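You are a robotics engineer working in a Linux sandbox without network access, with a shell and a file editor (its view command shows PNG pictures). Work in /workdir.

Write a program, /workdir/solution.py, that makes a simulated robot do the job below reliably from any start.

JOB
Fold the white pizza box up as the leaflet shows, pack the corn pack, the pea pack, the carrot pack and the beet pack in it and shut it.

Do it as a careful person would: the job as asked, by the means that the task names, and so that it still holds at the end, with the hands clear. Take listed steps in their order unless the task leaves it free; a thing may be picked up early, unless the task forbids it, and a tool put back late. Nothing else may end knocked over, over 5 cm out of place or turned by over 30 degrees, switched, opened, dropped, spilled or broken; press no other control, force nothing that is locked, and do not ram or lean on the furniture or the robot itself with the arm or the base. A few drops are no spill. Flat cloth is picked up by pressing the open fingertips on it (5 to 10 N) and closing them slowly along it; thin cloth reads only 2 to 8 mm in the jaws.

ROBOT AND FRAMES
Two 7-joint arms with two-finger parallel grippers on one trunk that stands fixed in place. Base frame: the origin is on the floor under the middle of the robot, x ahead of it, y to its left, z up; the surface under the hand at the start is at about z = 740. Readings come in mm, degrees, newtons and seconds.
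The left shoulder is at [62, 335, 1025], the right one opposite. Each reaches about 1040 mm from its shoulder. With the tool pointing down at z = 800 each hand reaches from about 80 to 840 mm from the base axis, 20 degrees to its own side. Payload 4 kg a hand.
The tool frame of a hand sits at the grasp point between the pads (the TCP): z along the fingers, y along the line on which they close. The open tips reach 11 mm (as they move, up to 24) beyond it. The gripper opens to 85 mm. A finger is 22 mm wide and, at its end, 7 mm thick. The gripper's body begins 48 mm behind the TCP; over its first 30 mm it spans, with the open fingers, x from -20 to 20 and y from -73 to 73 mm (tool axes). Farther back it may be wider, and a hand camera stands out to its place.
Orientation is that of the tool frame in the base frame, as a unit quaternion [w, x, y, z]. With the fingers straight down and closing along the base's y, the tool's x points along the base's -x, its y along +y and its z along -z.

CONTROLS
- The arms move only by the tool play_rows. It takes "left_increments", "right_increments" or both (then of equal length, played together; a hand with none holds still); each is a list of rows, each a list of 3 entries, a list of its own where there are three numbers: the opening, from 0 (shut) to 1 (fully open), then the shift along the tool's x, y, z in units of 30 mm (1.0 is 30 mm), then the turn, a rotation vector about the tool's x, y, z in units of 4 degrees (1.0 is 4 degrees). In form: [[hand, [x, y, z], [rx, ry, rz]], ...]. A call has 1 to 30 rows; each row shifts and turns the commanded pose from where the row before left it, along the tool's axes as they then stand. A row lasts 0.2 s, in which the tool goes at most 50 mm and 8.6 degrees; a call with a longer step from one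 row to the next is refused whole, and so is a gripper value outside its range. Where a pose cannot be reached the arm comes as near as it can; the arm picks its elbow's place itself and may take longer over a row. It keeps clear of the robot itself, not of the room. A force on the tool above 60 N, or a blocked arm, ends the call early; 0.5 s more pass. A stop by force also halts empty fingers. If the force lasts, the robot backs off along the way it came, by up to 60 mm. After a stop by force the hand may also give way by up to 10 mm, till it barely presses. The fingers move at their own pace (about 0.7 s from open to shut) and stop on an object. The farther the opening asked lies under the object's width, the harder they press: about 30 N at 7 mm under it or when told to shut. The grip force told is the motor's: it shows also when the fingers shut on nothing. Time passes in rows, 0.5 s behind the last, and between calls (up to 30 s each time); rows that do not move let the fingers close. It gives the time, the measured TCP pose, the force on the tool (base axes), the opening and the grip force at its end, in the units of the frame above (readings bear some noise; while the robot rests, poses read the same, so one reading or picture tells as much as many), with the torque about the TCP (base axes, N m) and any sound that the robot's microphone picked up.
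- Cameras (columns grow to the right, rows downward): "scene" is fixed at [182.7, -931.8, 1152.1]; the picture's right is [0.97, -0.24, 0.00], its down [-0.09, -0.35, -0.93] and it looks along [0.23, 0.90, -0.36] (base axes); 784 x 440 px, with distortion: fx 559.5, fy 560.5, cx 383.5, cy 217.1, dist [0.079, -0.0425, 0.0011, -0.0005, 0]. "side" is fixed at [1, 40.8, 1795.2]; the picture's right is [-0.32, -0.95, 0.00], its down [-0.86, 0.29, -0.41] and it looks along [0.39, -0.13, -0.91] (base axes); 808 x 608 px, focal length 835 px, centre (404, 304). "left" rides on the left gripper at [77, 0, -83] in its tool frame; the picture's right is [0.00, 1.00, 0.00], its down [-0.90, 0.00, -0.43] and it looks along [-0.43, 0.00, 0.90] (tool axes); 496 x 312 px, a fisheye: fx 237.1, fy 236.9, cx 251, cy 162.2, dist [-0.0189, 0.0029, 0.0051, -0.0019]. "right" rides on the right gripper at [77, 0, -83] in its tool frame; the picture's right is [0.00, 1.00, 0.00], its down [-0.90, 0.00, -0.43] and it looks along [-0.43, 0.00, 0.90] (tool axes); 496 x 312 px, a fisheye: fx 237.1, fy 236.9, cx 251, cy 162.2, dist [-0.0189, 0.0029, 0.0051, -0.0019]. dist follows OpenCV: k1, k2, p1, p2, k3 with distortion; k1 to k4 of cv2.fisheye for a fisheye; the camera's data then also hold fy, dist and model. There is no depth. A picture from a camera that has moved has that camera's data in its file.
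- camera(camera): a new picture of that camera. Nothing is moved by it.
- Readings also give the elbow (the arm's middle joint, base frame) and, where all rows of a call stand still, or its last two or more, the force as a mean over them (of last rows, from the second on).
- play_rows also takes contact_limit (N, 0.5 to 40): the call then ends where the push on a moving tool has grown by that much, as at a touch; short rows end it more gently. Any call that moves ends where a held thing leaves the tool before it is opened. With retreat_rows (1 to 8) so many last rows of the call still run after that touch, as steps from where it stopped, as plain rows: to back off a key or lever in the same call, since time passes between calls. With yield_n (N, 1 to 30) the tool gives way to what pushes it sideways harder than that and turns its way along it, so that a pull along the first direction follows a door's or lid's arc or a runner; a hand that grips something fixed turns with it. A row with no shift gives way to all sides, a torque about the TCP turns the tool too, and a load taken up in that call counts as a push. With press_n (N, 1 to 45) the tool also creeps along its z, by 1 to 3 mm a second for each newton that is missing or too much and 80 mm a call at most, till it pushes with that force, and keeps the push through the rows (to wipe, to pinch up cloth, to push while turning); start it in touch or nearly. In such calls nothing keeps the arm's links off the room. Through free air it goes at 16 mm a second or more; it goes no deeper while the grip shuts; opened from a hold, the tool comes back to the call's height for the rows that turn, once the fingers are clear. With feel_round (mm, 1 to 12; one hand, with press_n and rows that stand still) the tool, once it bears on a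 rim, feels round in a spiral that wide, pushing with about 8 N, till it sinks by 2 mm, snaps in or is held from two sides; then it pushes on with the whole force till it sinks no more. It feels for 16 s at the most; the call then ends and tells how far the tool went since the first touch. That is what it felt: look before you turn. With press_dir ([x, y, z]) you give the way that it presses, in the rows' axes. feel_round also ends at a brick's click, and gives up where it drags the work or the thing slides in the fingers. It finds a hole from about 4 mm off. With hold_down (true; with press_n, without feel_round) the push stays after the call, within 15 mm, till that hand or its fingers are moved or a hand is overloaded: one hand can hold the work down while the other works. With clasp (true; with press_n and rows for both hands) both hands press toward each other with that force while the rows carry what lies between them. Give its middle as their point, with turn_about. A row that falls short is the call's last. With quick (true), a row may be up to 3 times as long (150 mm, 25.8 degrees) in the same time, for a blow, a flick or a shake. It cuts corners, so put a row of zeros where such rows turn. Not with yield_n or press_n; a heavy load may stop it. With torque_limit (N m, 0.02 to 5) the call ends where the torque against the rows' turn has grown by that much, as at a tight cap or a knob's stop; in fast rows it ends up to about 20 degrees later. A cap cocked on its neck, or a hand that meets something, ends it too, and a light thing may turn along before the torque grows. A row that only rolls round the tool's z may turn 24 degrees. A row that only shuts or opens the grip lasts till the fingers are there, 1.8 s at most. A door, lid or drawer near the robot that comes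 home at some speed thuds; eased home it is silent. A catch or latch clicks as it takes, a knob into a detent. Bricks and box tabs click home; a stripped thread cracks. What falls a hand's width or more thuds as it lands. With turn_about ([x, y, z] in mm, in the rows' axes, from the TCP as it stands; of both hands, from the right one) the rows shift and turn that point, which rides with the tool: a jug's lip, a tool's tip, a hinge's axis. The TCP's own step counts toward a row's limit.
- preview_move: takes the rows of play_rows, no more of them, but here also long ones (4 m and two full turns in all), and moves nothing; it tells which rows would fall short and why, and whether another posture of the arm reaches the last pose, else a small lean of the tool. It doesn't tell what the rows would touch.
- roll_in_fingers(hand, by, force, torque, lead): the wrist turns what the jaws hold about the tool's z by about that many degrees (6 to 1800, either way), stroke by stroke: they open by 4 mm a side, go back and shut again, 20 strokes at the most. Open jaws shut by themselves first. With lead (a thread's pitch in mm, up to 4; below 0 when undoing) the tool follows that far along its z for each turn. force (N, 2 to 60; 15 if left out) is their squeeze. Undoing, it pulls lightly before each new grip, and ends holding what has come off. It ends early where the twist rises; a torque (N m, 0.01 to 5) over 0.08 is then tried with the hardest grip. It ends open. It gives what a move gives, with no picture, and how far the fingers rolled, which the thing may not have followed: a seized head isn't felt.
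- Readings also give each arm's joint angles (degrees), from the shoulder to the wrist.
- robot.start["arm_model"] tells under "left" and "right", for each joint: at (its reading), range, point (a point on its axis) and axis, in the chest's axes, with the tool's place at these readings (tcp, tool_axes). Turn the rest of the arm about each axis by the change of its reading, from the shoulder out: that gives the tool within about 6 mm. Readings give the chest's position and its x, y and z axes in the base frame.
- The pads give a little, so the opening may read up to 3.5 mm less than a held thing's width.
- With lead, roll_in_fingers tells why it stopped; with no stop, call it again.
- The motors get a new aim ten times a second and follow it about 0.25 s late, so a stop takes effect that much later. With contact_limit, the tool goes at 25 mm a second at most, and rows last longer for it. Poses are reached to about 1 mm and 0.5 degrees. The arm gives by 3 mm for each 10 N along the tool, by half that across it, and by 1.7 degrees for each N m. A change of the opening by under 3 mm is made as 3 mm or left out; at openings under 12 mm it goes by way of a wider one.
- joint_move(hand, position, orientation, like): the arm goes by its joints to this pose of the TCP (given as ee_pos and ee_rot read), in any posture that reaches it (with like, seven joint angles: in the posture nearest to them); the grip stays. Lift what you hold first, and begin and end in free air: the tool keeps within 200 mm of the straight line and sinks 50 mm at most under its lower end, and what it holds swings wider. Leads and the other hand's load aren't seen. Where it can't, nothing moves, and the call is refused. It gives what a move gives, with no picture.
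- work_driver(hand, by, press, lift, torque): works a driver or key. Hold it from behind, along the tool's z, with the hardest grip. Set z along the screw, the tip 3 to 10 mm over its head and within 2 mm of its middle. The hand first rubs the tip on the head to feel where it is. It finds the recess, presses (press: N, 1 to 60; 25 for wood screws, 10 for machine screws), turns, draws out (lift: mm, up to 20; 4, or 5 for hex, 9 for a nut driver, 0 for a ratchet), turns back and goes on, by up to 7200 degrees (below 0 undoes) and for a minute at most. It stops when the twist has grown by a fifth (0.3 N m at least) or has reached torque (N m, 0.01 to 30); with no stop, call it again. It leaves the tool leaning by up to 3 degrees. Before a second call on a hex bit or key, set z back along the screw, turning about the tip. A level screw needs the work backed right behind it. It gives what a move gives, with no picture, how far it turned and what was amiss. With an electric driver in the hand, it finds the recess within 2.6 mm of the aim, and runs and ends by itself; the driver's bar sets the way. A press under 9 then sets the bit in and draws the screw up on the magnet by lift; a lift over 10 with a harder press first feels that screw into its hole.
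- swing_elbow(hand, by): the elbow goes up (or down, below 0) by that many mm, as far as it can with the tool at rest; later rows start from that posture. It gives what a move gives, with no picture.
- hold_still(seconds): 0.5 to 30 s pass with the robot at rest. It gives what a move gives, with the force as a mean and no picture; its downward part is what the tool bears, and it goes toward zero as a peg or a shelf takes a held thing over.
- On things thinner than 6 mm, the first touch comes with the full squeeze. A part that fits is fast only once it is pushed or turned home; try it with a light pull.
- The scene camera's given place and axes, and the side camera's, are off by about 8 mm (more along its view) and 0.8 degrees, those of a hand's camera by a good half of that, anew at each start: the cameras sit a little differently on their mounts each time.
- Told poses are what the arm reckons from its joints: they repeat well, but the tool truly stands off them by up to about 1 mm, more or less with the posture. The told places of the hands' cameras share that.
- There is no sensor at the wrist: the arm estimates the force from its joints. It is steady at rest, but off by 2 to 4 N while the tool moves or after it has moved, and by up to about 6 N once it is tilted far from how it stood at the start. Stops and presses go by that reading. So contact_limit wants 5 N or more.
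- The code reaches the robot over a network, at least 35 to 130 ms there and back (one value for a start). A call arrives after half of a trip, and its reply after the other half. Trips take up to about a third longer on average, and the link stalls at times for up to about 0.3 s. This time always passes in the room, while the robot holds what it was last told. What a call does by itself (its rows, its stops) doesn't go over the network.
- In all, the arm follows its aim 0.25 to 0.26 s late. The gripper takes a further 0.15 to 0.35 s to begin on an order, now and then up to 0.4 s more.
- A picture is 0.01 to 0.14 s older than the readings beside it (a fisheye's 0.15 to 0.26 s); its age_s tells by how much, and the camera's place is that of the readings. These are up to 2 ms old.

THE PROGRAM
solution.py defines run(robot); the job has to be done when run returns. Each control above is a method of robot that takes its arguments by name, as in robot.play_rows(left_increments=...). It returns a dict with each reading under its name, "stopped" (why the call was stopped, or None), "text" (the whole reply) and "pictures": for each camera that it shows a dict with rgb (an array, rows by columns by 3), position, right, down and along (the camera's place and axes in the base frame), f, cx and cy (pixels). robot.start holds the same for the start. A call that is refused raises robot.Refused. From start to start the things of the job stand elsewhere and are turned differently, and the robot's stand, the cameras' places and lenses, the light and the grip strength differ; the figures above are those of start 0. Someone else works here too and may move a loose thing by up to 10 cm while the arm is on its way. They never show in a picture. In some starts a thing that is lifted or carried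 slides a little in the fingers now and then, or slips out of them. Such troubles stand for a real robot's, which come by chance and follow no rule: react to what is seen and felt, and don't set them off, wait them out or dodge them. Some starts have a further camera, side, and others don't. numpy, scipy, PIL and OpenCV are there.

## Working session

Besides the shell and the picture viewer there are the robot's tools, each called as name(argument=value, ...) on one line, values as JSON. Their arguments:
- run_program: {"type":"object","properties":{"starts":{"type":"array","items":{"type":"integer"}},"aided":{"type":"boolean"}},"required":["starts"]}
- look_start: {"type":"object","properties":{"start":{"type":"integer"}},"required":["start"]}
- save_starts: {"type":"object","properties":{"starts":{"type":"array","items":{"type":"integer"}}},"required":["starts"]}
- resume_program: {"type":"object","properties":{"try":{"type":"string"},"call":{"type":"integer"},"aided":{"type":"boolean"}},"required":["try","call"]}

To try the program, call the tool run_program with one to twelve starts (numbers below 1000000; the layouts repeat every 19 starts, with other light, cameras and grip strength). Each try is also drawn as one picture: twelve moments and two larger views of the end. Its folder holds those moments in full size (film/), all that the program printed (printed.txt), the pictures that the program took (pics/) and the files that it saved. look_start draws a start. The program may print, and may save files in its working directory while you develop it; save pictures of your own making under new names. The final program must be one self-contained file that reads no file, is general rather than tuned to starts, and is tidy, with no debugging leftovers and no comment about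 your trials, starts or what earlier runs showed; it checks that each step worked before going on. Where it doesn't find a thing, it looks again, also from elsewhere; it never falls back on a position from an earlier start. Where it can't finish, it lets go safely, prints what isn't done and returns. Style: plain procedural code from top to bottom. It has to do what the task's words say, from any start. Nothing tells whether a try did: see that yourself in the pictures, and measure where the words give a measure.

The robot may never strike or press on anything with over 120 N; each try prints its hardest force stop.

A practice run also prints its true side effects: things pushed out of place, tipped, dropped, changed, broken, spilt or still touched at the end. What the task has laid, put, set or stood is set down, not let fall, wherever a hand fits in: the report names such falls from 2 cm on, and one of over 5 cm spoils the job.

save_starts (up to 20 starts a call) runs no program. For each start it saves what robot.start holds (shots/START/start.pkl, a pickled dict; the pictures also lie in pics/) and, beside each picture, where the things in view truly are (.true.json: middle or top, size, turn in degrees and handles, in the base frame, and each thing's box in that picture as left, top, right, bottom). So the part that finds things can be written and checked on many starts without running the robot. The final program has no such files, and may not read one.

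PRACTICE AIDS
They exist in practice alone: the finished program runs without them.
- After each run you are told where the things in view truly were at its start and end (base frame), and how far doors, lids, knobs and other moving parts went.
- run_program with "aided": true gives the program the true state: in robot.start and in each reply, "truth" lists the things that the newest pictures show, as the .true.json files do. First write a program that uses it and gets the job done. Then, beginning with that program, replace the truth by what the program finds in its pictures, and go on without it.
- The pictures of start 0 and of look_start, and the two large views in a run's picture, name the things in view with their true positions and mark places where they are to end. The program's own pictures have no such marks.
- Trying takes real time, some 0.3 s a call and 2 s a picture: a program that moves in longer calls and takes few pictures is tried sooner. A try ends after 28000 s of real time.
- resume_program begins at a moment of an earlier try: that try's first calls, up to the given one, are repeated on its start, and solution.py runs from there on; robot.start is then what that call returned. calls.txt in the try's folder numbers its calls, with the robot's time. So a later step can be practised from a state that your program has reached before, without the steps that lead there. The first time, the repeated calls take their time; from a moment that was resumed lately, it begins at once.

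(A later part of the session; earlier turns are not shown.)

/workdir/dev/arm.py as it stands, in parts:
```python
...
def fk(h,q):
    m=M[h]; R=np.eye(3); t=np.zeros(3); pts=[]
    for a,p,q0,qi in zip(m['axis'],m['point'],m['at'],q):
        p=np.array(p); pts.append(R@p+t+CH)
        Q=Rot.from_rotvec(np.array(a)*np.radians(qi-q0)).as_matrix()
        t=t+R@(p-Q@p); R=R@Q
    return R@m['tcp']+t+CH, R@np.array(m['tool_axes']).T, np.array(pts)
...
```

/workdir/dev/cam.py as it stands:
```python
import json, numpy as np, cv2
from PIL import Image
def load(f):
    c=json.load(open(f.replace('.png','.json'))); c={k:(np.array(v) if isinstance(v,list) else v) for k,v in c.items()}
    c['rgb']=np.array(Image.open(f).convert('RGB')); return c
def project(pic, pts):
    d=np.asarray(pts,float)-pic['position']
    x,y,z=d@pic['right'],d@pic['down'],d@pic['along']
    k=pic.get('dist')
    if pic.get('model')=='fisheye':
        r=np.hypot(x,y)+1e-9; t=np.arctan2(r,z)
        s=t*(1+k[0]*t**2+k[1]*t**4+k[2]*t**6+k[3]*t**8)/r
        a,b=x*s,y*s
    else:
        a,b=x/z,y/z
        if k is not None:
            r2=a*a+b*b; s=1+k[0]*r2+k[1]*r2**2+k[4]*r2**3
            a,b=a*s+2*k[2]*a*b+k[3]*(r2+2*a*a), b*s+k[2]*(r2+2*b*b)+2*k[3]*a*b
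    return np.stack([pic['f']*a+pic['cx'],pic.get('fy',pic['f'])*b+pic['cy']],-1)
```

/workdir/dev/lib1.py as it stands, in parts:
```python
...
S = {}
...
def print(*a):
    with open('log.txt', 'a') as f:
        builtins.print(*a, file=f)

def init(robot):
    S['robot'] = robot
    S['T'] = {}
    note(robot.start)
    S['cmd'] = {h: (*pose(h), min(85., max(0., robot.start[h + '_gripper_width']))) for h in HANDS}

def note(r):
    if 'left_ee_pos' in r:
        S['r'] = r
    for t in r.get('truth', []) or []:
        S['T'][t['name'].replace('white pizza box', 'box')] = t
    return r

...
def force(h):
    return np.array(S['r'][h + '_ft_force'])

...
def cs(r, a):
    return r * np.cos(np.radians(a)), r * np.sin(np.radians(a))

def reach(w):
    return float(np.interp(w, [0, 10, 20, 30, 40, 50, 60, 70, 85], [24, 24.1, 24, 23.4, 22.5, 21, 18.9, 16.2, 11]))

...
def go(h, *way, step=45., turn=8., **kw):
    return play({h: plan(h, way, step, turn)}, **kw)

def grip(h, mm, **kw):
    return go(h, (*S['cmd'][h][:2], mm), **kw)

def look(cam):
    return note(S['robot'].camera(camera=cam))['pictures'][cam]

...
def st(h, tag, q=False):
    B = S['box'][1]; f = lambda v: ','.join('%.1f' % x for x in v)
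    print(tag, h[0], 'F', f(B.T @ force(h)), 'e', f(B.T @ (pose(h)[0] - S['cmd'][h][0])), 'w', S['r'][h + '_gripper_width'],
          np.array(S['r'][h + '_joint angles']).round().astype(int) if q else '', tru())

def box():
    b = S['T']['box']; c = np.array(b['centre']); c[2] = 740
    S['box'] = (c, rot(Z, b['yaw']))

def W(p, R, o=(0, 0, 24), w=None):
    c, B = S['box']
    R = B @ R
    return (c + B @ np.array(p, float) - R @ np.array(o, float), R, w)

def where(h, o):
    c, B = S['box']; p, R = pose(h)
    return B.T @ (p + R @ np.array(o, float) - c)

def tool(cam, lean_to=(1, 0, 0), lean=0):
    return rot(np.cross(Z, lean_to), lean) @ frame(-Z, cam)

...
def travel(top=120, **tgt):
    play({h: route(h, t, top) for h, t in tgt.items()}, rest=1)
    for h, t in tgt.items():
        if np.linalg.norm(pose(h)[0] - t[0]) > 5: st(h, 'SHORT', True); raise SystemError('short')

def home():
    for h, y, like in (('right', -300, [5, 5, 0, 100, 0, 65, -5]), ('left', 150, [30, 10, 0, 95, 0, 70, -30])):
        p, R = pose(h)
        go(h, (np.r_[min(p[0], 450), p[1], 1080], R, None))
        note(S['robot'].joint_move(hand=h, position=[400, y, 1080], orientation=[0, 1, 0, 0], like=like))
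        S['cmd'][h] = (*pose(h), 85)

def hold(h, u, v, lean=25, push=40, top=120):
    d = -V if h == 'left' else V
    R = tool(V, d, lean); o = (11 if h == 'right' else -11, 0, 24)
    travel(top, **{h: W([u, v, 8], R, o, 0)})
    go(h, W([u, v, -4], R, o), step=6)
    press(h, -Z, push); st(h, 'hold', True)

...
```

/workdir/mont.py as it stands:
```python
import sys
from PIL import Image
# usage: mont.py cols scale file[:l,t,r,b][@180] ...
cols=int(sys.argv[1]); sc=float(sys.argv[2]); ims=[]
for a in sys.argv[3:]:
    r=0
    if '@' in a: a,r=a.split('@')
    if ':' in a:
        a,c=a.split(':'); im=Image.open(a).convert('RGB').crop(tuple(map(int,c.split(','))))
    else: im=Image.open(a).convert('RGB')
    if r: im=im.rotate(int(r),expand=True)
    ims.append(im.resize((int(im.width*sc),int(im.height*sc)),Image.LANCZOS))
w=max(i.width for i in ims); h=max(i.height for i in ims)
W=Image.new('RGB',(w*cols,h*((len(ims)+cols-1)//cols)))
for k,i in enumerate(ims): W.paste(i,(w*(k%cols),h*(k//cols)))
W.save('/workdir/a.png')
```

```bash
cd /workdir/dev; tail -5 ../runs/017_start0/calls.txt; cat > steps.py <<'EOF'
def wait(s):
    note(S['robot'].hold_still(seconds=s))

def pry(h, org, out, L, cam, push):
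    """Returns at(r, z, tilt, w) after raising the flat flap's edge by 45 degrees."""
    def at(r, z, tilt, w=75):
        R = tool(cam, out, tilt)
        return W(org + r * out + z * Z, R, (0, np.sign(R[:, 1] @ out) * w / 2, reach(w)), w)
    tip = lambda: where(h, (0, np.sign(tool(cam)[:, 1] @ out) * 37.5, reach(75))) - org
    travel(**{h: at(L + 6, 10, 3)})
    go(h, at(L + 6, 4, 3), rest=2); org = org - (tip() - (L + 6) * out - 4 * Z); f0 = force(h)
    go(h, at(L + 6, -.3, 3), at(L - 5, -.3, 3), step=4)
    f = (force(h) - f0) @ S['box'][1] @ out
    r0 = L - 5 - (push - f) * .55
    go(h, at(r0, -.8, 3), step=4); st(h, 'pre', True)
    go(h, *[at(*cs(r0 - min(3, a / 4), a), 3 + a / 4) for a in range(6, 49, 6)], step=6); st(h, 'lifted')
    return at

def side(h, s, times=(20,)):
    at = pry(h, 81.5 * s * U - 30 * V, s * U, 50.2, V, 12)
    box()
    go(h, at(*cs(42, 52), 15), at(*cs(43, 60), 15), at(*cs(43, 72), 15), step=8)
    grip(h, 20)
    over(h, at, times)

def over(h, at, times):
    for t in times:
        go(h, *[at(*cs(41, a), 20, 20) for a in (100, 115, 125, 138)], step=8, rest=2); st(h, 'over')
        if t: wait(t)
        go(h, *[at(*cs(41, a), 10, 20) for a in (110, 90, 65)], step=15, rest=2); st(h, 'rel %d' % t)
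    go(h, at(18, 75, 10, 20))

def ear(h, s, e, peak):
    R = tool(V)
    def at(a, z=28, r=40):
        c, n = cs(1, a)
        d = np.array([-s * n, e * c, 0])
        return W(np.array([s * 87, e * 83, z]) + r * d + (1.4 + 7 * abs(c) + 11 * abs(n)) * np.array([s * c, e * n, 0]), R, w=0)
    travel(105, **{h: at(-25)})
    go(h, *[at(a) for a in np.linspace(-10, peak, 11)], step=12); st(h, 'ear')
    go(h, *[at(a) for a in np.linspace(peak, 60, 4)], at(60, 80), step=20); st(h, 'rel')

def front(h):
    at = pry(h, -86.7 * V, -V, 103.3, -U, 7)
    box()
    go(h, *[at(*cs(92, a), 15) for a in (55, 65, 75, 85, 95)], step=10); st(h, 'up')
    go(h, *[at(*cs(92, a), 15) for a in (75, 55, 35)], at(85, 60, 15), at(85, 110, 5), step=20); st(h, 'rel')

def roll(h):
    R = tool(-U); sg = np.sign(R[:, 1] @ V)
    def at(v, z, w=40):
        return W([0, v, z], R, (0, sg * w / 2, reach(w)), w)
    box()
    travel(130, **{h: at(-190, 52)})
    go(h, *[at(-86.7 - 9 - cs(85, a)[0], cs(85, a)[1]) for a in (40, 50, 60, 70, 80, 90)], step=12); st(h, 'up', True)
    for a in (60, 30, 5):
        go(h, *[at(-86 - 7 * np.sin(np.radians(b)) + cs(32, b)[0], 54 + cs(32, b)[1]) for b in (a + 15, a)], step=8); st(h, 'roll%d' % a)
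    for z in (45, 35, 22):
        go(h, at(-56, z), step=8); st(h, 'down%d' % z)
    look('scene')
    for w in (28, 18, 12, 0):
        go(h, at(-83.3 + w / 2, 20, w), step=3, rest=3); st(h, 'pinch%d' % w)
    grip(h, 40); st(h, 'open')
    go(h, at(-63, 100)); st(h, 'clear')

EOF
cat > e5.py <<'EOF'
def run(robot):
    init(robot); look('scene'); box()
    hold('right', 0, 55, top=30, push=25); box()
    out = -U
    def at(r, z, tilt, w=75):
        R = tool(V, out, tilt)
        return W(81.5 * out - 30 * V + r * out + z * Z, R, (0, np.sign(R[:, 1] @ out) * w / 2, reach(w)), w)
    travel(left=at(28, 40, 10, 30))
    over('left', at, (30, 30, 0, 0, 0))
    for s in (-1, 1):
        box(); ear('left', s, -1, 125)
    travel(right=W([0, 180, 130], tool(V), w=0))
    hold('left', 0, -25, push=20)
    for s in (-1, 1):
        box(); ear('right', s, 1, 150)
    travel(left=W([0, -180, 130], tool(-U), w=75))
    hold('right', 0, 25, push=30); box()
    look('scene')
    front('left')
    roll('left')
    look('left'); look('scene'); look('side')
EOF
cat lib1.py steps.py e5.py > ../solution.py
```

```text
45 113.3 s play_rows
46 115.3 s play_rows
47 115.3 s camera
48 115.4 s camera
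49 115.5 s camera
```

resume_program(try="017_start0", call=46, aided=true)

```text
start 0: the program crashed; ended at 117 s after 2 calls; force stops 0; side effects: sampler is still touched; picture: runs/018_start0/film.png
truly, at the start (base frame, mm): white pizza box middle [387.0, -125.0, 741.0], turned -173.0 degrees; corn pack middle [336.0, 221.0, 753.0], turned -88.0 degrees; white pizza box inside top [387.0, -127.0, 743.0], turned -173.0 degrees; pea pack middle [334.0, 143.0, 753.0], turned -93.0 degrees; carrot pack middle [432.0, 219.0, 753.0], turned -95.0 degrees; beet pack middle [430.0, 141.0, 753.0], turned -89.0 degrees; white pizza box left side middle [493.0, -112.0, 741.0], turned to -0.0 degrees (shut 90.0, open 0.0); white pizza box left front ear middle [478.0, 0.0, 741.0], turned to -0.0 degrees (shut 90.0, open 0.0); white pizza box front wall middle [373.0, -14.0, 741.0], turned to -0.0 degrees (shut 90.0, open 0.0); white pizza box wall top middle [369.0, 14.0, 741.0], turned to -0.0 degrees (shut 90.0, open 0.0); box folding leaflet middle [701.0, -128.0, 873.0], turned -91.0 degrees; white pizza box left back ear middle [507.0, -222.0, 741.0], turned to 0.0 degrees (shut 90.0, open 0.0); white pizza box back wall middle [401.0, -236.0, 741.0], turned to -0.0 degrees (shut 90.0, open 0.0); white pizza box inner wall middle [365.0, 42.0, 741.0], turned to 0.0 degrees (shut 90.0, open 0.0); white pizza box right side middle [281.0, -139.0, 741.0], turned to -0.0 degrees (shut 90.0, open 0.0); white pizza box right front ear middle [267.0, -27.0, 741.0], turned to -0.0 degrees (shut 90.0, open 0.0)
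truly, at the end (base frame, mm): white pizza box middle [392.0, -124.0, 741.0], turned -173.0 degrees; corn pack middle [336.0, 221.0, 753.0], turned -88.0 degrees; white pizza box inside top [392.0, -126.0, 743.0], turned -173.0 degrees; pea pack middle [334.0, 143.0, 753.0], turned -93.0 degrees; carrot pack middle [432.0, 219.0, 753.0], turned -95.0 degrees; beet pack middle [430.0, 141.0, 753.0], turned -89.0 degrees; white pizza box back wall middle [406.0, -235.0, 742.0], turned to 0.1 degrees (shut 90.0, open 0.0); white pizza box right side middle [307.0, -135.0, 766.0], turned to 80.5 degrees (shut 90.0, open 0.0); white pizza box right back ear middle [321.0, -245.0, 766.0], turned to -1.3 degrees (shut 90.0, open 0.0); white pizza box left side middle [482.0, -112.0, 765.0], turned to 69.9 degrees (shut 90.0, open 0.0); white pizza box left back ear middle [496.0, -223.0, 765.0], turned to -1.1 degrees (shut 90.0, open 0.0); white pizza box wall top middle [374.0, 15.0, 742.0], turned to -0.0 degrees (shut 90.0, open 0.0); white pizza box right front ear middle [292.0, -23.0, 766.0], turned to -1.3 degrees (shut 90.0, open 0.0); white pizza box front wall middle [378.0, -13.0, 742.0], turned to 0.2 degrees (shut 90.0, open 0.0); white pizza box inner wall middle [371.0, 43.0, 742.0], turned to -0.0 degrees (shut 90.0, open 0.0); white pizza box left front ear middle [468.0, -1.0, 765.0], turned to -1.1 degrees (shut 90.0, open 0.0)
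truly, parts that move: white pizza box left side turns from 90 (shut) to 0 (open) degrees: -0 at the start, -0 to 136.3 on the way, 69.9 at the end; white pizza box left front ear turns from 90 (shut) to 0 (open) degrees: -0 at the start, -3.3 to -0 on the way, -1.1 at the end; white pizza box front wall turns from 90 (shut) to 0 (open) degrees: -0 at the start, -0 to 0.2 on the way, 0.2 at the end; white pizza box wall top turns from 90 (shut) to 0 (open) degrees: -0 at the start, -0 to -0 on the way, -0 at the end; white pizza box left back ear turns from 90 (shut) to 0 (open) degrees: 0 at the start, -3.3 to 0 on the way, -1.1 at the end; white pizza box back wall turns from 90 (shut) to 0 (open) degrees: -0 at the start, -0 to 0.1 on the way, 0.1 at the end; white pizza box inner wall turns from 90 (shut) to 0 (open) degrees: 0 at the start, 0 to 0 on the way, -0 at the end; white pizza box right side turns from 90 (shut) to 0 (open) degrees: -0 at the start, -0 to 135.3 on the way, 80.5 at the end
Traceback (most recent call last):
  File "solution.py", line 238, in run
    hold('right', 0, 55, top=30, push=25); box()
    ~~~~^^^^^^^^^^^^^^^^^^^^^^^^^^^^^^^^^
  File "solution.py", line 159, in hold
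    travel(top, **{h: W([u, v, 8], R, o, 0)})
    ~~~~~~^^^^^^^^^^^^^^^^^^^^^^^^^^^^^^^^^^^
  File "solution.py", line 147, in travel
    if np.linalg.norm(pose(h)[0] - t[0]) > 5: st(h, 'SHORT', True); raise SystemError('short')
                                                                    ^^^^^^^^^^^^^^^^^^^^^^^^^^
SystemError: short
```

```bash
cd /workdir; ./lg
```

```text
SHORT r F 8.1,0.7,23.2 e 5.2,-1.1,-5.9 w 0.0 [ -4  40 -10 125 -48  26 -42] LS=70 RS=80 LF=-1 RF=-1 LB=-1 RB=-1 box=392,-124,741/-173/0
```

```bash
cd /workdir/dev; sed -i "s/    init(robot); look('scene'); box()/    init(robot); look('scene'); box(); p, R, w = S['cmd']['right']; S['cmd']['right'] = (p - 14.3 * Z, R, w)/" e5.py; cat lib1.py steps.py e5.py > ../solution.py
```

```text
(no output)
```

resume_program(try="017_start0", call=46, aided=true)

```text
start 0: the program ran to its end; ended at 308 s after 65 calls; force stops 0; side effects: sampler is still touched; picture: runs/019_start0/film.png
truly, at the start (base frame, mm): white pizza box middle [387.0, -125.0, 741.0], turned -173.0 degrees; corn pack middle [336.0, 221.0, 753.0], turned -88.0 degrees; white pizza box inside top [387.0, -127.0, 743.0], turned -173.0 degrees; pea pack middle [334.0, 143.0, 753.0], turned -93.0 degrees; carrot pack middle [432.0, 219.0, 753.0], turned -95.0 degrees; beet pack middle [430.0, 141.0, 753.0], turned -89.0 degrees; white pizza box left side middle [493.0, -112.0, 741.0], turned to -0.0 degrees (shut 90.0, open 0.0); white pizza box left front ear middle [478.0, 0.0, 741.0], turned to -0.0 degrees (shut 90.0, open 0.0); white pizza box front wall middle [373.0, -14.0, 741.0], turned to -0.0 degrees (shut 90.0, open 0.0); white pizza box wall top middle [369.0, 14.0, 741.0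], turned to -0.0 degrees (shut 90.0, open 0.0); box folding leaflet middle [701.0, -128.0, 873.0], turned -91.0 degrees; white pizza box left back ear middle [507.0, -222.0, 741.0], turned to 0.0 degrees (shut 90.0, open 0.0); white pizza box back wall middle [401.0, -236.0, 741.0], turned to -0.0 degrees (shut 90.0, open 0.0); white pizza box inner wall middle [365.0, 42.0, 741.0], turned to 0.0 degrees (shut 90.0, open 0.0); white pizza box right side middle [281.0, -139.0, 741.0], turned to -0.0 degrees (shut 90.0, open 0.0); white pizza box right front ear middle [267.0, -27.0, 741.0], turned to -0.0 degrees (shut 90.0, open 0.0)
truly, at the end (base frame, mm): white pizza box middle [375.0, -140.0, 741.0], turned -165.0 degrees; corn pack middle [336.0, 221.0, 753.0], turned -88.0 degrees; white pizza box inside top [376.0, -142.0, 743.0], turned -165.0 degrees; pea pack middle [334.0, 143.0, 753.0], turned -93.0 degrees; carrot pack middle [432.0, 219.0, 753.0], turned -95.0 degrees; beet pack middle [430.0, 141.0, 753.0], turned -89.0 degrees; white pizza box inner wall middle [345.0, -25.0, 808.0], turned to 41.8 degrees (shut 90.0, open 0.0); white pizza box right back ear middle [340.0, -243.0, 772.0], turned to 75.8 degrees (shut 90.0, open 0.0); white pizza box left back ear middle [457.0, -211.0, 772.0], turned to 78.4 degrees (shut 90.0, open 0.0); white pizza box right side middle [291.0, -162.0, 766.0], turned to 77.8 degrees (shut 90.0, open 0.0); white pizza box wall top middle [344.0, -22.0, 781.0], turned to 12.6 degrees (shut 90.0, open 0.0); white pizza box back wall middle [404.0, -248.0, 742.0], turned to 0.0 degrees (shut 90.0, open 0.0); white pizza box left side middle [460.0, -118.0, 766.0], turned to 76.7 degrees (shut 90.0, open 0.0); white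 pizza box front wall middle [349.0, -40.0, 760.0], turned to 47.5 degrees (shut 90.0, open 0.0); white pizza box right front ear middle [295.0, -68.0, 772.0], turned to 76.2 degrees (shut 90.0, open 0.0); white pizza box left front ear middle [410.0, -37.0, 772.0], turned to 75.3 degrees (shut 90.0, open 0.0)
truly, parts that move: white pizza box left side turns from 90 (shut) to 0 (open) degrees: -0 at the start, -0 to 136.7 on the way, 76.7 at the end; white pizza box left front ear turns from 90 (shut) to 0 (open) degrees: -0 at the start, -4.4 to 112.7 on the way, 75.3 at the end; white pizza box front wall turns from 90 (shut) to 0 (open) degrees: -0 at the start, -0 to 95.2 on the way, 47.5 at the end; white pizza box wall top turns from 90 (shut) to 0 (open) degrees: -0 at the start, -0.1 to 28 on the way, 12.6 at the end; white pizza box left back ear turns from 90 (shut) to 0 (open) degrees: 0 at the start, -4.4 to 153.7 on the way, 78.4 at the end; white pizza box back wall turns from 90 (shut) to 0 (open) degrees: -0 at the start, -0 to -0 on the way, 0 at the end; white pizza box inner wall turns from 90 (shut) to 0 (open) degrees: 0 at the start, 0 to 72.8 on the way, 41.8 at the end; white pizza box right side turns from 90 (shut) to 0 (open) degrees: -0 at the start, -0 to 81.3 on the way, 77.8 at the end
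```

```bash
cd /workdir; ./lg
```

```text
hold r F 1.1,0.9,24.8 e -0.4,0.1,9.3 w 0.0 [ -4  40 -10 125 -48  25 -42] LS=70 RS=80 LF=-1 RF=-1 LB=-1 RB=-1 box=388,-125,741/-173/0
over l F -5.5,-1.1,3.8 e -3.0,0.9,2.2 w 20.5  LS=136 LF=-3 LB=-3
rel 30 l F 0.5,-0.7,-1.4 e 0.0,0.3,-0.5 w 20.0  LS=81 LF=-1 LB=-1
over l F -5.0,-0.9,1.6 e -3.0,0.7,2.1 w 20.5  LS=136 LF=-3 LB=-3
rel 30 l F 1.4,-1.4,-0.8 e -0.3,0.3,-0.7 w 20.0  LS=81 LF=-1 LB=-1
over l F -4.9,-1.3,2.3 e -3.5,0.5,1.9 w 20.5  LS=136 LF=-3 LB=-3
rel 0 l F 0.7,-0.4,-0.6 e -0.2,0.7,-1.1 w 20.0  LS=81 LF=-1 LB=-1
over l F -4.8,-3.3,0.8 e -3.5,0.5,1.8 w 20.5  LS=136 LF=-3 LB=-3
rel 0 l F 1.0,-0.7,-0.8 e -0.1,0.4,-0.9 w 20.0  LS=81 LF=-1 LB=-1
over l F -3.4,-1.3,2.5 e -3.6,0.6,1.8 w 20.5  LS=136 LF=-3 LB=-3 box=388,-125,741/-172/0
rel 0 l F 0.5,-0.8,-0.9 e -0.2,0.8,-1.4 w 20.0  LS=81 LF=-1 LB=-1
ear l F -1.3,-4.6,-2.5 e -1.8,-6.9,-4.5 w 0.0  LS=128 LF=1 IW=1 box=376,-142,741/-164/0
rel l F 0.0,-0.6,-1.2 e -0.8,0.8,-1.2 w 0.0  LS=81 LF=10 box=377,-141,741/-163/0
ear l F 0.1,-2.1,-0.2 e -0.7,-0.5,-1.6 w 0.0  RS=81 RF=130 box=378,-140,741/-164/0
rel l F 0.3,-1.8,-1.3 e -0.9,-0.3,-1.6 w 0.0  RS=78 RF=66
hold l F 0.9,-6.2,19.7 e -0.8,1.1,10.7 w 0.0 [ 39  44 -16 111  13   2  12] box=377,-140,741/-164/0
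ear r F 0.2,1.8,2.6 e 0.1,-0.1,0.5 w 0.0  LS=73 LB=154 FW=1 box=374,-141,741/-165/0
rel r F -0.8,2.7,0.0 e -0.2,-0.1,1.1 w 0.0  LS=72 LB=78
ear r F -2.7,3.4,-0.6 e -0.6,-0.6,1.2 w 0.0  RS=75 RB=148 FW=0
rel r F -1.4,1.9,1.8 e 0.2,-0.6,1.3 w 0.0  RS=73 RB=76
hold r F 4.1,-0.1,29.7 e 0.3,-0.7,11.6 w 0.0 [  0  40  -9 124 -44  28 -41] box=375,-140,741/-165/0
pre l F 0.2,-9.7,3.4 e -0.8,-3.5,-1.4 w 76.8 [ 52  40   5 113 -10  25 -54] 
lifted l F -1.0,-3.7,-3.1 e -0.6,-0.2,-2.7 w 75.2  LS=52 LF=35 FW=24 WT=19 IW=29
up l F 0.2,-4.0,1.3 e -0.3,0.7,-0.2 w 75.7  LS=57 RS=71 LF=79 RF=81 FW=67 WT=26 IW=31
rel l F -0.6,0.6,-0.5 e -0.6,0.1,-2.2 w 74.8  LS=64 LF=48 RF=66 FW=29 WT=11 IW=14
up l F -2.4,-3.6,-1.5 e -0.7,0.7,-2.4 w 39.6 [ 56  34   7 101  -5  46 -61] LS=59 RS=70 LF=83 RF=84 FW=77 WT=18 IW=21
roll60 l F -0.5,-3.1,2.1 e -0.7,0.7,-1.6 w 39.6  LS=62 LF=96 RF=93 FW=88 WT=19 IW=23
roll30 l F 0.2,-2.6,4.5 e -0.6,2.0,1.5 w 40.5  LS=66 RS=72 LF=111 RF=107 FW=95 WT=25 IW=29
roll5 l F 0.3,1.0,8.7 e -0.6,4.8,3.9 w 42.8  LS=70 RS=74 LF=113 RF=108 FW=93 WT=28 IW=40
down45 l F 0.5,-0.3,6.4 e -0.6,2.6,1.4 w 44.9  LS=71 RS=75 LF=101 RF=96 FW=87 IW=44
down35 l F -0.4,-0.4,8.4 e -0.6,3.4,2.4 w 46.0  LS=72 LF=103 RF=98 FW=89 WT=27
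down22 l F 0.5,-1.6,16.3 e -0.7,4.2,6.9 w 47.6  LS=74 RS=76 LF=106 RF=101 FW=91 WT=22 IW=55
pinch28 l F 0.4,2.1,14.3 e -0.7,6.6,6.9 w 46.5  LF=99 RF=92 FW=85 WT=20 IW=64
pinch18 l F 0.2,-1.2,11.9 e -0.6,3.3,4.1 w 46.5  LS=76 RS=77 LF=95 RF=88 FW=81 IW=71
pinch12 l F -0.0,-1.6,10.8 e -0.8,3.1,3.1 w 46.5  RS=78 LF=94 RF=87 IW=72
pinch0 l F 0.0,-1.8,10.7 e -0.9,2.8,3.0 w 46.5  LS=77 FW=80 IW=73
open l F -1.7,-1.5,2.4 e -0.8,2.3,3.8 w 46.0  LF=92
  stopped: stopped in row 2 (left hand): the held thing left the tool; the commanded pose is now the measured one
clear l F 0.1,-0.4,-0.5 e -0.9,0.0,0.1 w 39.1  LF=75 RF=76 FW=48 WT=13 IW=42
```

```bash
cd /workdir; ls runs/019_start0/pics/*.png runs/019_start0/film
f=($(ls runs/019_start0/pics/*scene.png)); python3 mont.py 2 4 ${f[-2]}:280,180,520,360 ${f[-1]}:280,180,520,360
```

```text
runs/019_start0/pics/062_scene.png
runs/019_start0/pics/108_scene.png
runs/019_start0/pics/125_scene.png
runs/019_start0/pics/134_left.png
runs/019_start0/pics/135_scene.png
runs/019_start0/pics/136_side.png

runs/019_start0/film:
00_113s.png
01_115s.png
02_154s.png
03_189s.png
04_200s.png
05_223s.png
06_235s.png
07_252s.png
08_266s.png
09_279s.png
10_307s.png
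11_308s.png
```

View /workdir/a.png

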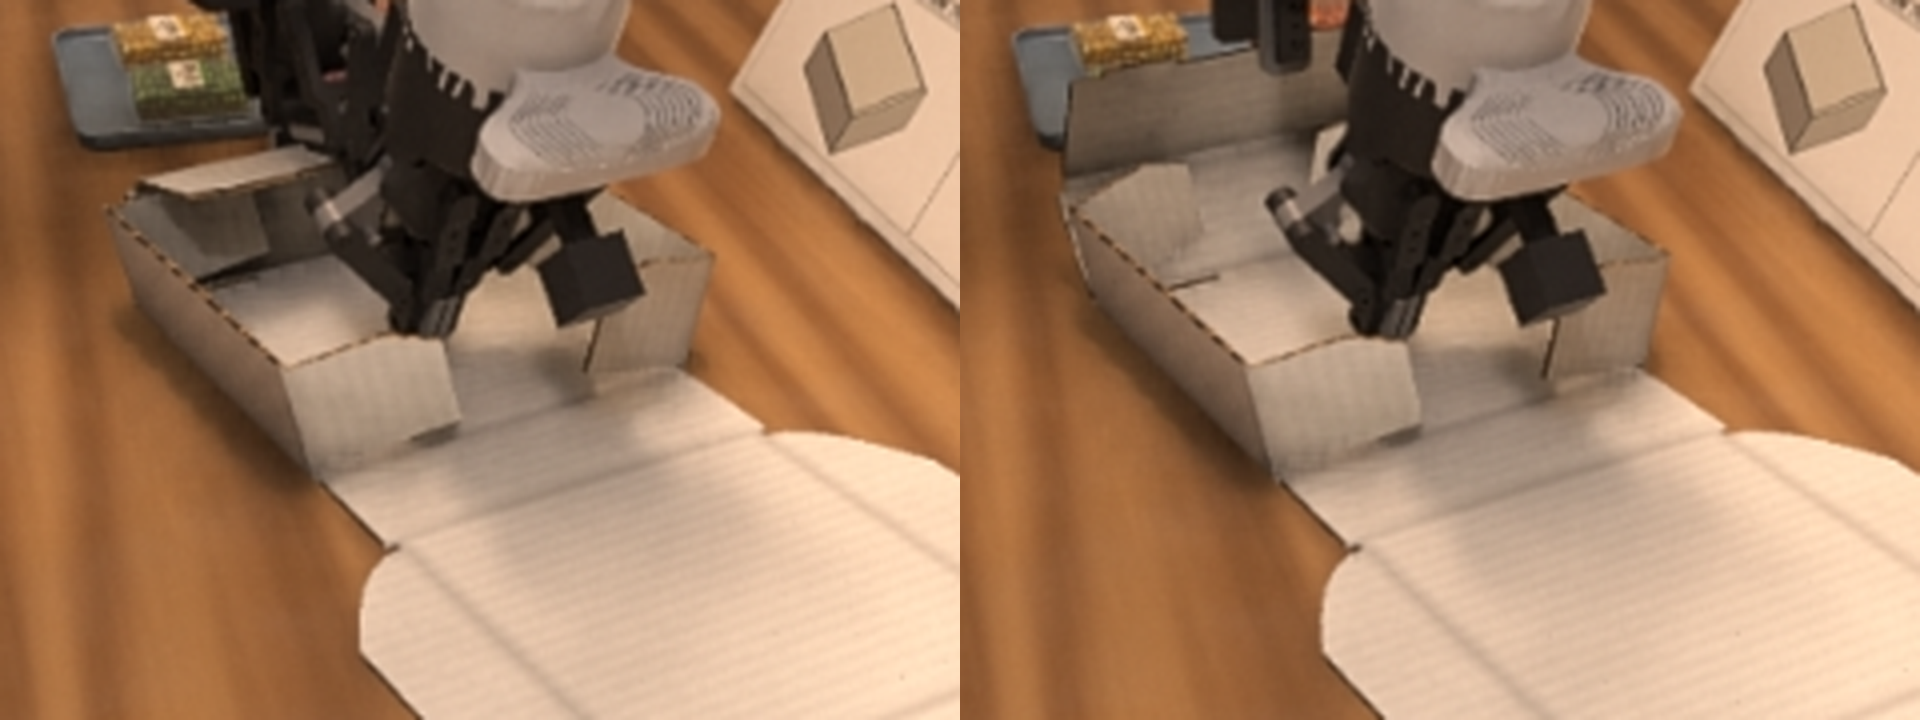

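```bash
cd /workdir/dev; python3 - <<'EOF'
s=open('steps.py').read()
i=s.index("def side(")
s=s[:i]+'''def side(h, s, t):
    at = pry(h, 81.5 * s * U - 30 * V, s * U, 50.2, V, 12)
    box()
    go(h, at(*cs(42, 52), 15), at(*cs(43, 60), 15), at(*cs(43, 72), 15), step=8)
    grip(h, 20)
    go(h, *[at(*cs(41, a), 20, 20) for a in (115, 125, 135, 146)], step=8, rest=2); st(h, 'over')
    wait(t)
    go(h, *[at(*cs(41, a), 10, 20) for a in (110, 90, 70)], at(18, 75, 10, 20), step=15); st(h, 'rel %d' % t)

def ear(h, s, e, peak):
    R = tool(V)
    def at(a, z=None):
        c, n = cs(1, a)
        d = np.array([-s * n, e * c, 0])
        z = z or np.interp(a, [30, 90], [11, 22]); r = np.interp(a, [30, 90], [50, 44])
        return W(np.array([s * 84, e * 83, z]) + r * d + (1.4 + 7 * abs(c) + 11 * abs(n)) * np.array([s * c, e * n, 0]), R, w=0)
    travel(105, **{h: at(-30)})
    go(h, *[at(a) for a in np.linspace(-15, 45, 5)], step=12); st(h, 'ear45')
    go(h, *[at(a) for a in np.linspace(60, peak, 7)], step=12, rest=10); st(h, 'ear')
    go(h, *[at(a) for a in np.linspace(peak, 75, 4)], at(75, 80), step=20); st(h, 'rel')

def square(h, s):
    R = tool(V)
    travel(105, **{h: W([s * 115, -30, 30], R, w=0)})
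    go(h, W([s * 89, -30, 30], R), step=8, rest=3); st(h, 'sq')
    go(h, W([s * 110, -30, 30], R), step=8); st(h, 'rel')

def front(h):
    at = pry(h, -86.7 * V, -V, 103.3, -U, 7)
    box()
    go(h, *[at(*cs(92, a), 15) for a in (55, 65, 75, 85, 95)], at(-22, 84, 15), step=10, rest=10); st(h, 'up')
    go(h, *[at(*cs(92, a), 15) for a in (90, 70, 50)], at(80, 70, 15), at(85, 110, 5), step=20); st(h, 'rel')

def roll(h):
    def at(v, z, tilt, w=46):
        R = tool(-U, -V, tilt)
        return W([0, v, z], R, (0, np.sign(R[:, 1] @ V) * w / 2, reach(w)), w)
    box()
    travel(110, **{h: at(-175, 72, 45)})
    go(h, at(-140, 72, 45), at(-100, 82, 45), at(-66, 81, 45), step=12); st(h, 'up', True)
    for k in ((-56, 73, 45), (-51.5, 62, 40), (-51, 50, 35), (-53.5, 39, 20, 37), (-60, 29, 8, 28)):
        go(h, at(*k), step=5, turn=3); st(h, 'roll%d' % k[1])
    for w in (18, 12, 0):
        go(h, at(-83.3 + w / 2, 20, 0, w), step=3, rest=3); st(h, 'pinch%d' % w)
    grip(h, 40); st(h, 'open')
    go(h, at(-63, 100, 0, 40)); st(h, 'clear')

'''
open('steps.py','w').write(s)
EOF
cat > e5.py <<'EOF'
def run(robot):
    init(robot); box(); home()
    for s, t in ((1, 5), (-1, 12)):
        hold('right', -12 * s, 55, top=30); box()
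        side('left', s, t)
        travel(left=W([0, -130, 130], tool(V), w=75))
    travel(right=W([0, 180, 130], tool(V), w=0))
    hold('left', 0, -25, push=25)
    for s in (-1, 1):
        box(); ear('right', s, 1, 155)
    travel(left=W([0, -180, 130], tool(V), w=0))
    hold('right', 0, 35, push=30)
    for s in (-1, 1):
        box(); ear('left', s, -1, 155); square('left', s)
    front('left')
    roll('left')
    travel(right=W([0, 180, 130], tool(V), w=0))
    look('left'); look('scene'); look('side')
EOF
cat lib1.py steps.py e5.py > ../solution.py
```

```text
(no output)
```

run_program(starts=[0], aided=true)

```text
start 0: the program crashed; ended at 175 s after 70 calls; force stops 0; side effects: sampler is still touched; picture: runs/020_start0/film.png
truly, at the start (base frame, mm): white pizza box middle [387.0, -125.0, 741.0], turned -173.0 degrees; corn pack middle [336.0, 221.0, 753.0], turned -88.0 degrees; white pizza box inside top [387.0, -127.0, 743.0], turned -173.0 degrees; pea pack middle [334.0, 143.0, 753.0], turned -93.0 degrees; carrot pack middle [432.0, 219.0, 753.0], turned -95.0 degrees; beet pack middle [430.0, 141.0, 753.0], turned -89.0 degrees; white pizza box left side middle [493.0, -112.0, 741.0], turned to -0.0 degrees (shut 90.0, open 0.0); white pizza box left front ear middle [478.0, 0.0, 741.0], turned to -0.0 degrees (shut 90.0, open 0.0); white pizza box front wall middle [373.0, -14.0, 741.0], turned to -0.0 degrees (shut 90.0, open 0.0); white pizza box wall top middle [369.0, 14.0, 741.0], turned to -0.0 degrees (shut 90.0, open 0.0); box folding leaflet middle [701.0, -128.0, 873.0], turned -91.0 degrees; white pizza box left back ear middle [507.0, -222.0, 741.0], turned to 0.0 degrees (shut 90.0,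 open 0.0); white pizza box back wall middle [401.0, -236.0, 741.0], turned to -0.0 degrees (shut 90.0, open 0.0); white pizza box inner wall middle [365.0, 42.0, 741.0], turned to 0.0 degrees (shut 90.0, open 0.0); white pizza box right side middle [281.0, -139.0, 741.0], turned to -0.0 degrees (shut 90.0, open 0.0); white pizza box right front ear middle [267.0, -27.0, 741.0], turned to -0.0 degrees (shut 90.0, open 0.0)
truly, at the end (base frame, mm): white pizza box middle [388.0, -125.0, 741.0], turned -172.0 degrees; corn pack middle [336.0, 221.0, 753.0], turned -88.0 degrees; white pizza box inside top [389.0, -126.0, 743.0], turned -172.0 degrees; pea pack middle [334.0, 143.0, 753.0], turned -93.0 degrees; carrot pack middle [432.0, 219.0, 753.0], turned -95.0 degrees; beet pack middle [430.0, 141.0, 753.0], turned -89.0 degrees; white pizza box left back ear middle [456.0, -202.0, 769.0], turned to 85.3 degrees (shut 90.0, open 0.0); white pizza box back wall middle [403.0, -235.0, 741.0], turned to 0.0 degrees (shut 90.0, open 0.0); white pizza box left side middle [472.0, -113.0, 767.0], turned to 84.3 degrees (shut 90.0, open 0.0); white pizza box inner wall middle [366.0, 42.0, 742.0], turned to -1.6 degrees (shut 90.0, open 0.0); white pizza box right side middle [283.0, -139.0, 744.0], turned to 5.8 degrees (shut 90.0, open 0.0); white pizza box wall top middle [369.0, 14.0, 742.0], turned to 2.5 degrees (shut 90.0, open 0.0); white pizza box front wall middle [373.0, -14.0, 742.0], turned to 0.0 degrees (shut 90.0, open 0.0); white pizza box left front ear middle [431.0, -32.0, 769.0], turned to 85.4 degrees (shut 90.0, open 0.0); white pizza box right back ear middle [298.0, -249.0, 744.0], turned to 0.0 degrees (shut 90.0, open 0.0); white pizza box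 right front ear middle [268.0, -28.0, 744.0], turned to -0.0 degrees (shut 90.0, open 0.0)
truly, parts that move: white pizza box left side turns from 90 (shut) to 0 (open) degrees: -0 at the start, -0 to 141.1 on the way, 84.3 at the end; white pizza box left front ear turns from 90 (shut) to 0 (open) degrees: -0 at the start, -13.6 to 154.3 on the way, 85.4 at the end; white pizza box front wall turns from 90 (shut) to 0 (open) degrees: -0 at the start, -0 to -0 on the way, 0 at the end; white pizza box wall top turns from 90 (shut) to 0 (open) degrees: -0 at the start, -0 to 2.5 on the way, 2.5 at the end; white pizza box left back ear turns from 90 (shut) to 0 (open) degrees: 0 at the start, -13.6 to 154.4 on the way, 85.3 at the end; white pizza box back wall turns from 90 (shut) to 0 (open) degrees: -0 at the start, -0 to 0.1 on the way, 0 at the end; white pizza box inner wall turns from 90 (shut) to 0 (open) degrees: 0 at the start, -1.6 to 0 on the way, -1.6 at the end; white pizza box right side turns from 90 (shut) to 0 (open) degrees: -0 at the start, -0 to 5.8 on the way, 5.8 at the end
Traceback (most recent call last):
  File "solution.py", line 251, in run
    roll('left')
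    ~~~~^^^^^^^^
  File "solution.py", line 227, in roll
    travel(110, **{h: at(-175, 72, 45)})
    ~~~~~~^^^^^^^^^^^^^^^^^^^^^^^^^^^^^^
  File "solution.py", line 147, in travel
    if np.linalg.norm(pose(h)[0] - t[0]) > 5: st(h, 'SHORT', True); raise SystemError('short')
                                                                    ^^^^^^^^^^^^^^^^^^^^^^^^^^
SystemError: short
```

```bash
cd /workdir; ./lg
```

```text
hold r F 3.9,2.2,39.7 e -0.6,-0.3,16.4 w 0.0 [ -7  41 -14 123 -43  24 -46] box=387,-125,741/-173/0
pre l F 8.8,-1.4,2.3 e 5.8,0.1,0.8 w 76.8 [ 54  47 -15  97  23  38   1] 
lifted l F 0.4,-0.2,0.4 e -1.1,-0.4,0.9 w 75.2  RS=6 box=390,-124,741/-174/0
over l F 0.1,-1.0,1.4 e 0.3,0.1,0.8 w 20.5  
rel 5 l F 0.3,-0.4,-0.3 e -0.4,-0.1,-0.3 w 20.5  box=390,-124,741/-173/0
hold r F 2.1,2.3,40.4 e -0.1,-0.4,15.4 w 0.0 [ -9  40 -16 127 -46  20 -44] box=389,-125,741/-173/0
pre l F -9.5,0.1,-0.7 e -6.7,0.6,1.4 w 76.8 [ 35  58 -17  72  15  54  29] 
lifted l F -9.5,-1.6,-0.2 e -8.5,-0.9,2.8 w 77.3  LS=40 box=388,-124,741/-173/0
over l F -4.5,-2.3,8.8 e -4.7,0.4,5.6 w 20.7  LS=139 LF=-9 LB=-9
rel 12 l F 0.1,-0.1,-1.7 e -0.0,0.9,0.3 w 20.5  LS=84 LF=0 LB=0
hold l F 4.9,-8.0,25.8 e -1.0,1.4,14.0 w 0.0 [ 28  47 -24 109  10   7  32] box=388,-125,741/-173/0
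ear45 r F -2.2,0.2,0.5 e 0.8,-1.1,0.3 w 0.0  LS=90 LB=46
ear r F -1.1,1.9,1.4 e 0.0,-0.4,-0.2 w 0.0  LS=77 LB=154
rel r F -0.6,-0.8,-1.2 e 0.4,-0.5,0.4 w 0.0  LB=85
ear45 r F 0.1,0.6,0.3 e 0.7,-1.8,0.5 w 0.0  box=389,-125,741/-173/0
ear r F -3.1,0.6,1.5 e -0.1,-0.2,0.9 w 0.0  
rel r F -0.6,0.6,1.4 e 0.4,-0.9,1.4 w 0.0  
hold r F 1.5,1.1,28.0 e -0.7,-0.5,10.9 w 0.0 [-13  43 -27 124 -26  17 -66] box=388,-125,741/-173/0
ear45 l F -1.3,-2.2,-0.6 e -0.9,0.4,-0.4 w 0.0  LS=91 LF=45
ear l F 0.6,-2.0,-0.7 e -0.3,0.1,0.3 w 0.0  LS=78 LF=154
rel l F 1.2,-0.7,-1.9 e -0.9,0.6,-0.3 w 0.0  LF=85
sq l F -7.2,0.7,-1.7 e -5.9,-0.3,0.4 w 0.0  LS=92 box=388,-124,741/-172/0
rel l F 1.6,-1.5,0.1 e -0.6,0.6,0.5 w 0.0  LS=84
ear45 l F -0.3,-0.2,-0.5 e -0.9,1.0,-1.1 w 0.0  
ear l F 0.8,-1.8,-1.9 e -0.8,0.4,0.0 w 0.0  
rel l F 1.1,-0.4,-1.1 e -0.3,-0.1,0.1 w 0.0  
sq l F 1.7,-0.4,-1.2 e -0.3,-0.3,-0.9 w 0.0  
rel l F -1.0,-0.5,-1.5 e -0.5,-0.0,-0.5 w 0.0  
pre l F 1.5,-7.8,3.0 e -1.2,-3.7,0.1 w 76.8 [ 44  41   2 112  -6  26 -46] 
lifted l F 0.6,-0.6,-1.6 e -0.4,0.1,-0.2 w 75.2  WT=2 IW=-2
up l F 0.5,-2.0,-0.6 e -0.3,0.3,-0.4 w 75.2  
rel l F -0.5,0.3,-0.4 e -0.4,-0.3,-0.0 w 75.2  
  stopped: stopped in row 7 (left hand): the arm was blocked (upper arm on something outside); the commanded pose is now 
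SHORT l F -0.4,-1.4,-1.7 e 0.0,0.0,0.0 w 46.0 [-20  40 -54 134 -26  -1  -2] box=388,-125,741/-172/0
```

```bash
cd /workdir/dev; python3 -c "
from arm import *
p,R,pts=fk('left',[-20,40,-54,134,-26,-1,-2]); print(p,R[:,2].round(2)); print(pts)
p,R,pts=fk('left',[44,41,2,112,-6,26,-46]); print(pts[3])
p,R,pts=fk('right',[-13,43,-27,124,-26,17,-66]); print(pts[3])
"; cd ..; f=($(ls runs/020_start0/film/*.png)); python3 -c "
from PIL import Image; print(Image.open('runs/020_start0/film.png').size)"; python3 mont.py 1 1 ${f[-1]}
```

```text
[363.2  56.6 852.5] [ 0.1 -0.6 -0.8]
[[  60.2  329.9  896.2]
 [  58.4  335.  1024.6]
 [ 183.2  387.2 1185.8]
 [ 307.8  428.6 1350.3]
 [ 322.8  301.  1186.1]
 [ 331.8  238.4 1101. ]
 [ 348.8  139.9  966.6]]
[ 262.5  142.  1342.1]
[ 336.3 -400.1 1334.3]
(1280, 1000)
```

View /workdir/runs/020_start0/film.png

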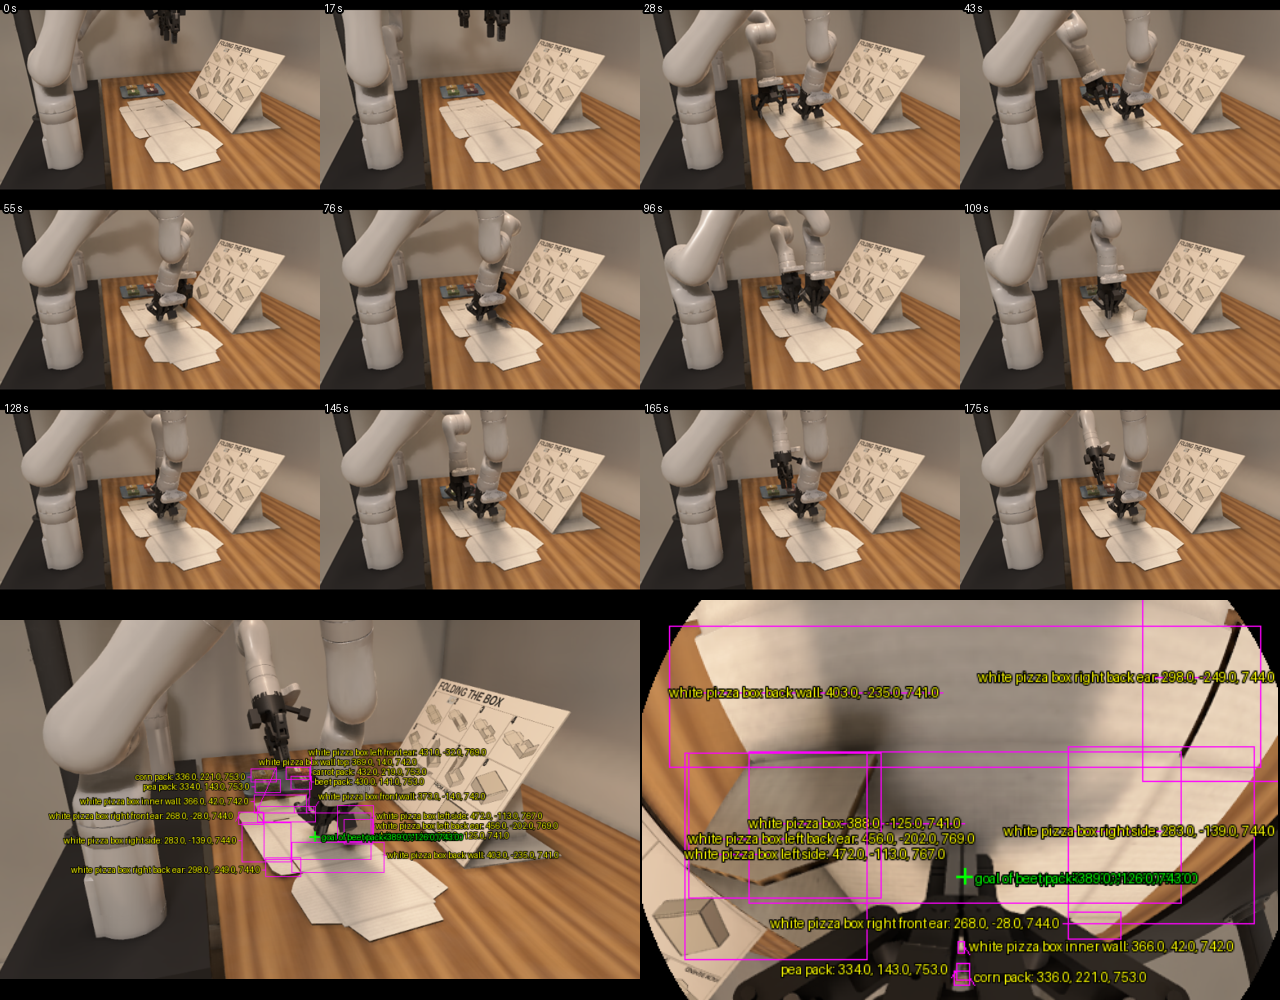

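```bash
cd /workdir; python3 - <<'EOF'
import sys,os; sys.path.insert(0,'dev')
from cam import *
ims=[]
for s in range(19):
    f=f'shots/{s}/pics/000_side.png'
    if not os.path.exists(f): f=f'shots/{s}/pics/000_scene.png'
    p=load(f)
    X,Y=np.meshgrid(np.arange(950,100,-4.),np.arange(700,-800,-4.),indexing='ij')
    uv=project(p,np.stack([X,Y,0*X+740],-1)).astype(np.float32)
    im=cv2.remap(p['rgb'],uv[...,0],uv[...,1],cv2.INTER_LINEAR)
    for y in (500,-500): cv2.line(im,(int((700-y)/4),0),(int((700-y)/4),300),(0,255,0),1)
    cv2.putText(im,str(s),(5,20),0,.7,(255,0,0),2); ims.append(im)
ims.append(0*ims[0])
Image.fromarray(np.vstack([np.hstack(ims[i:i+4]) for i in range(0,20,4)])).save('a.png')
EOF
```

```text
(no output)
```

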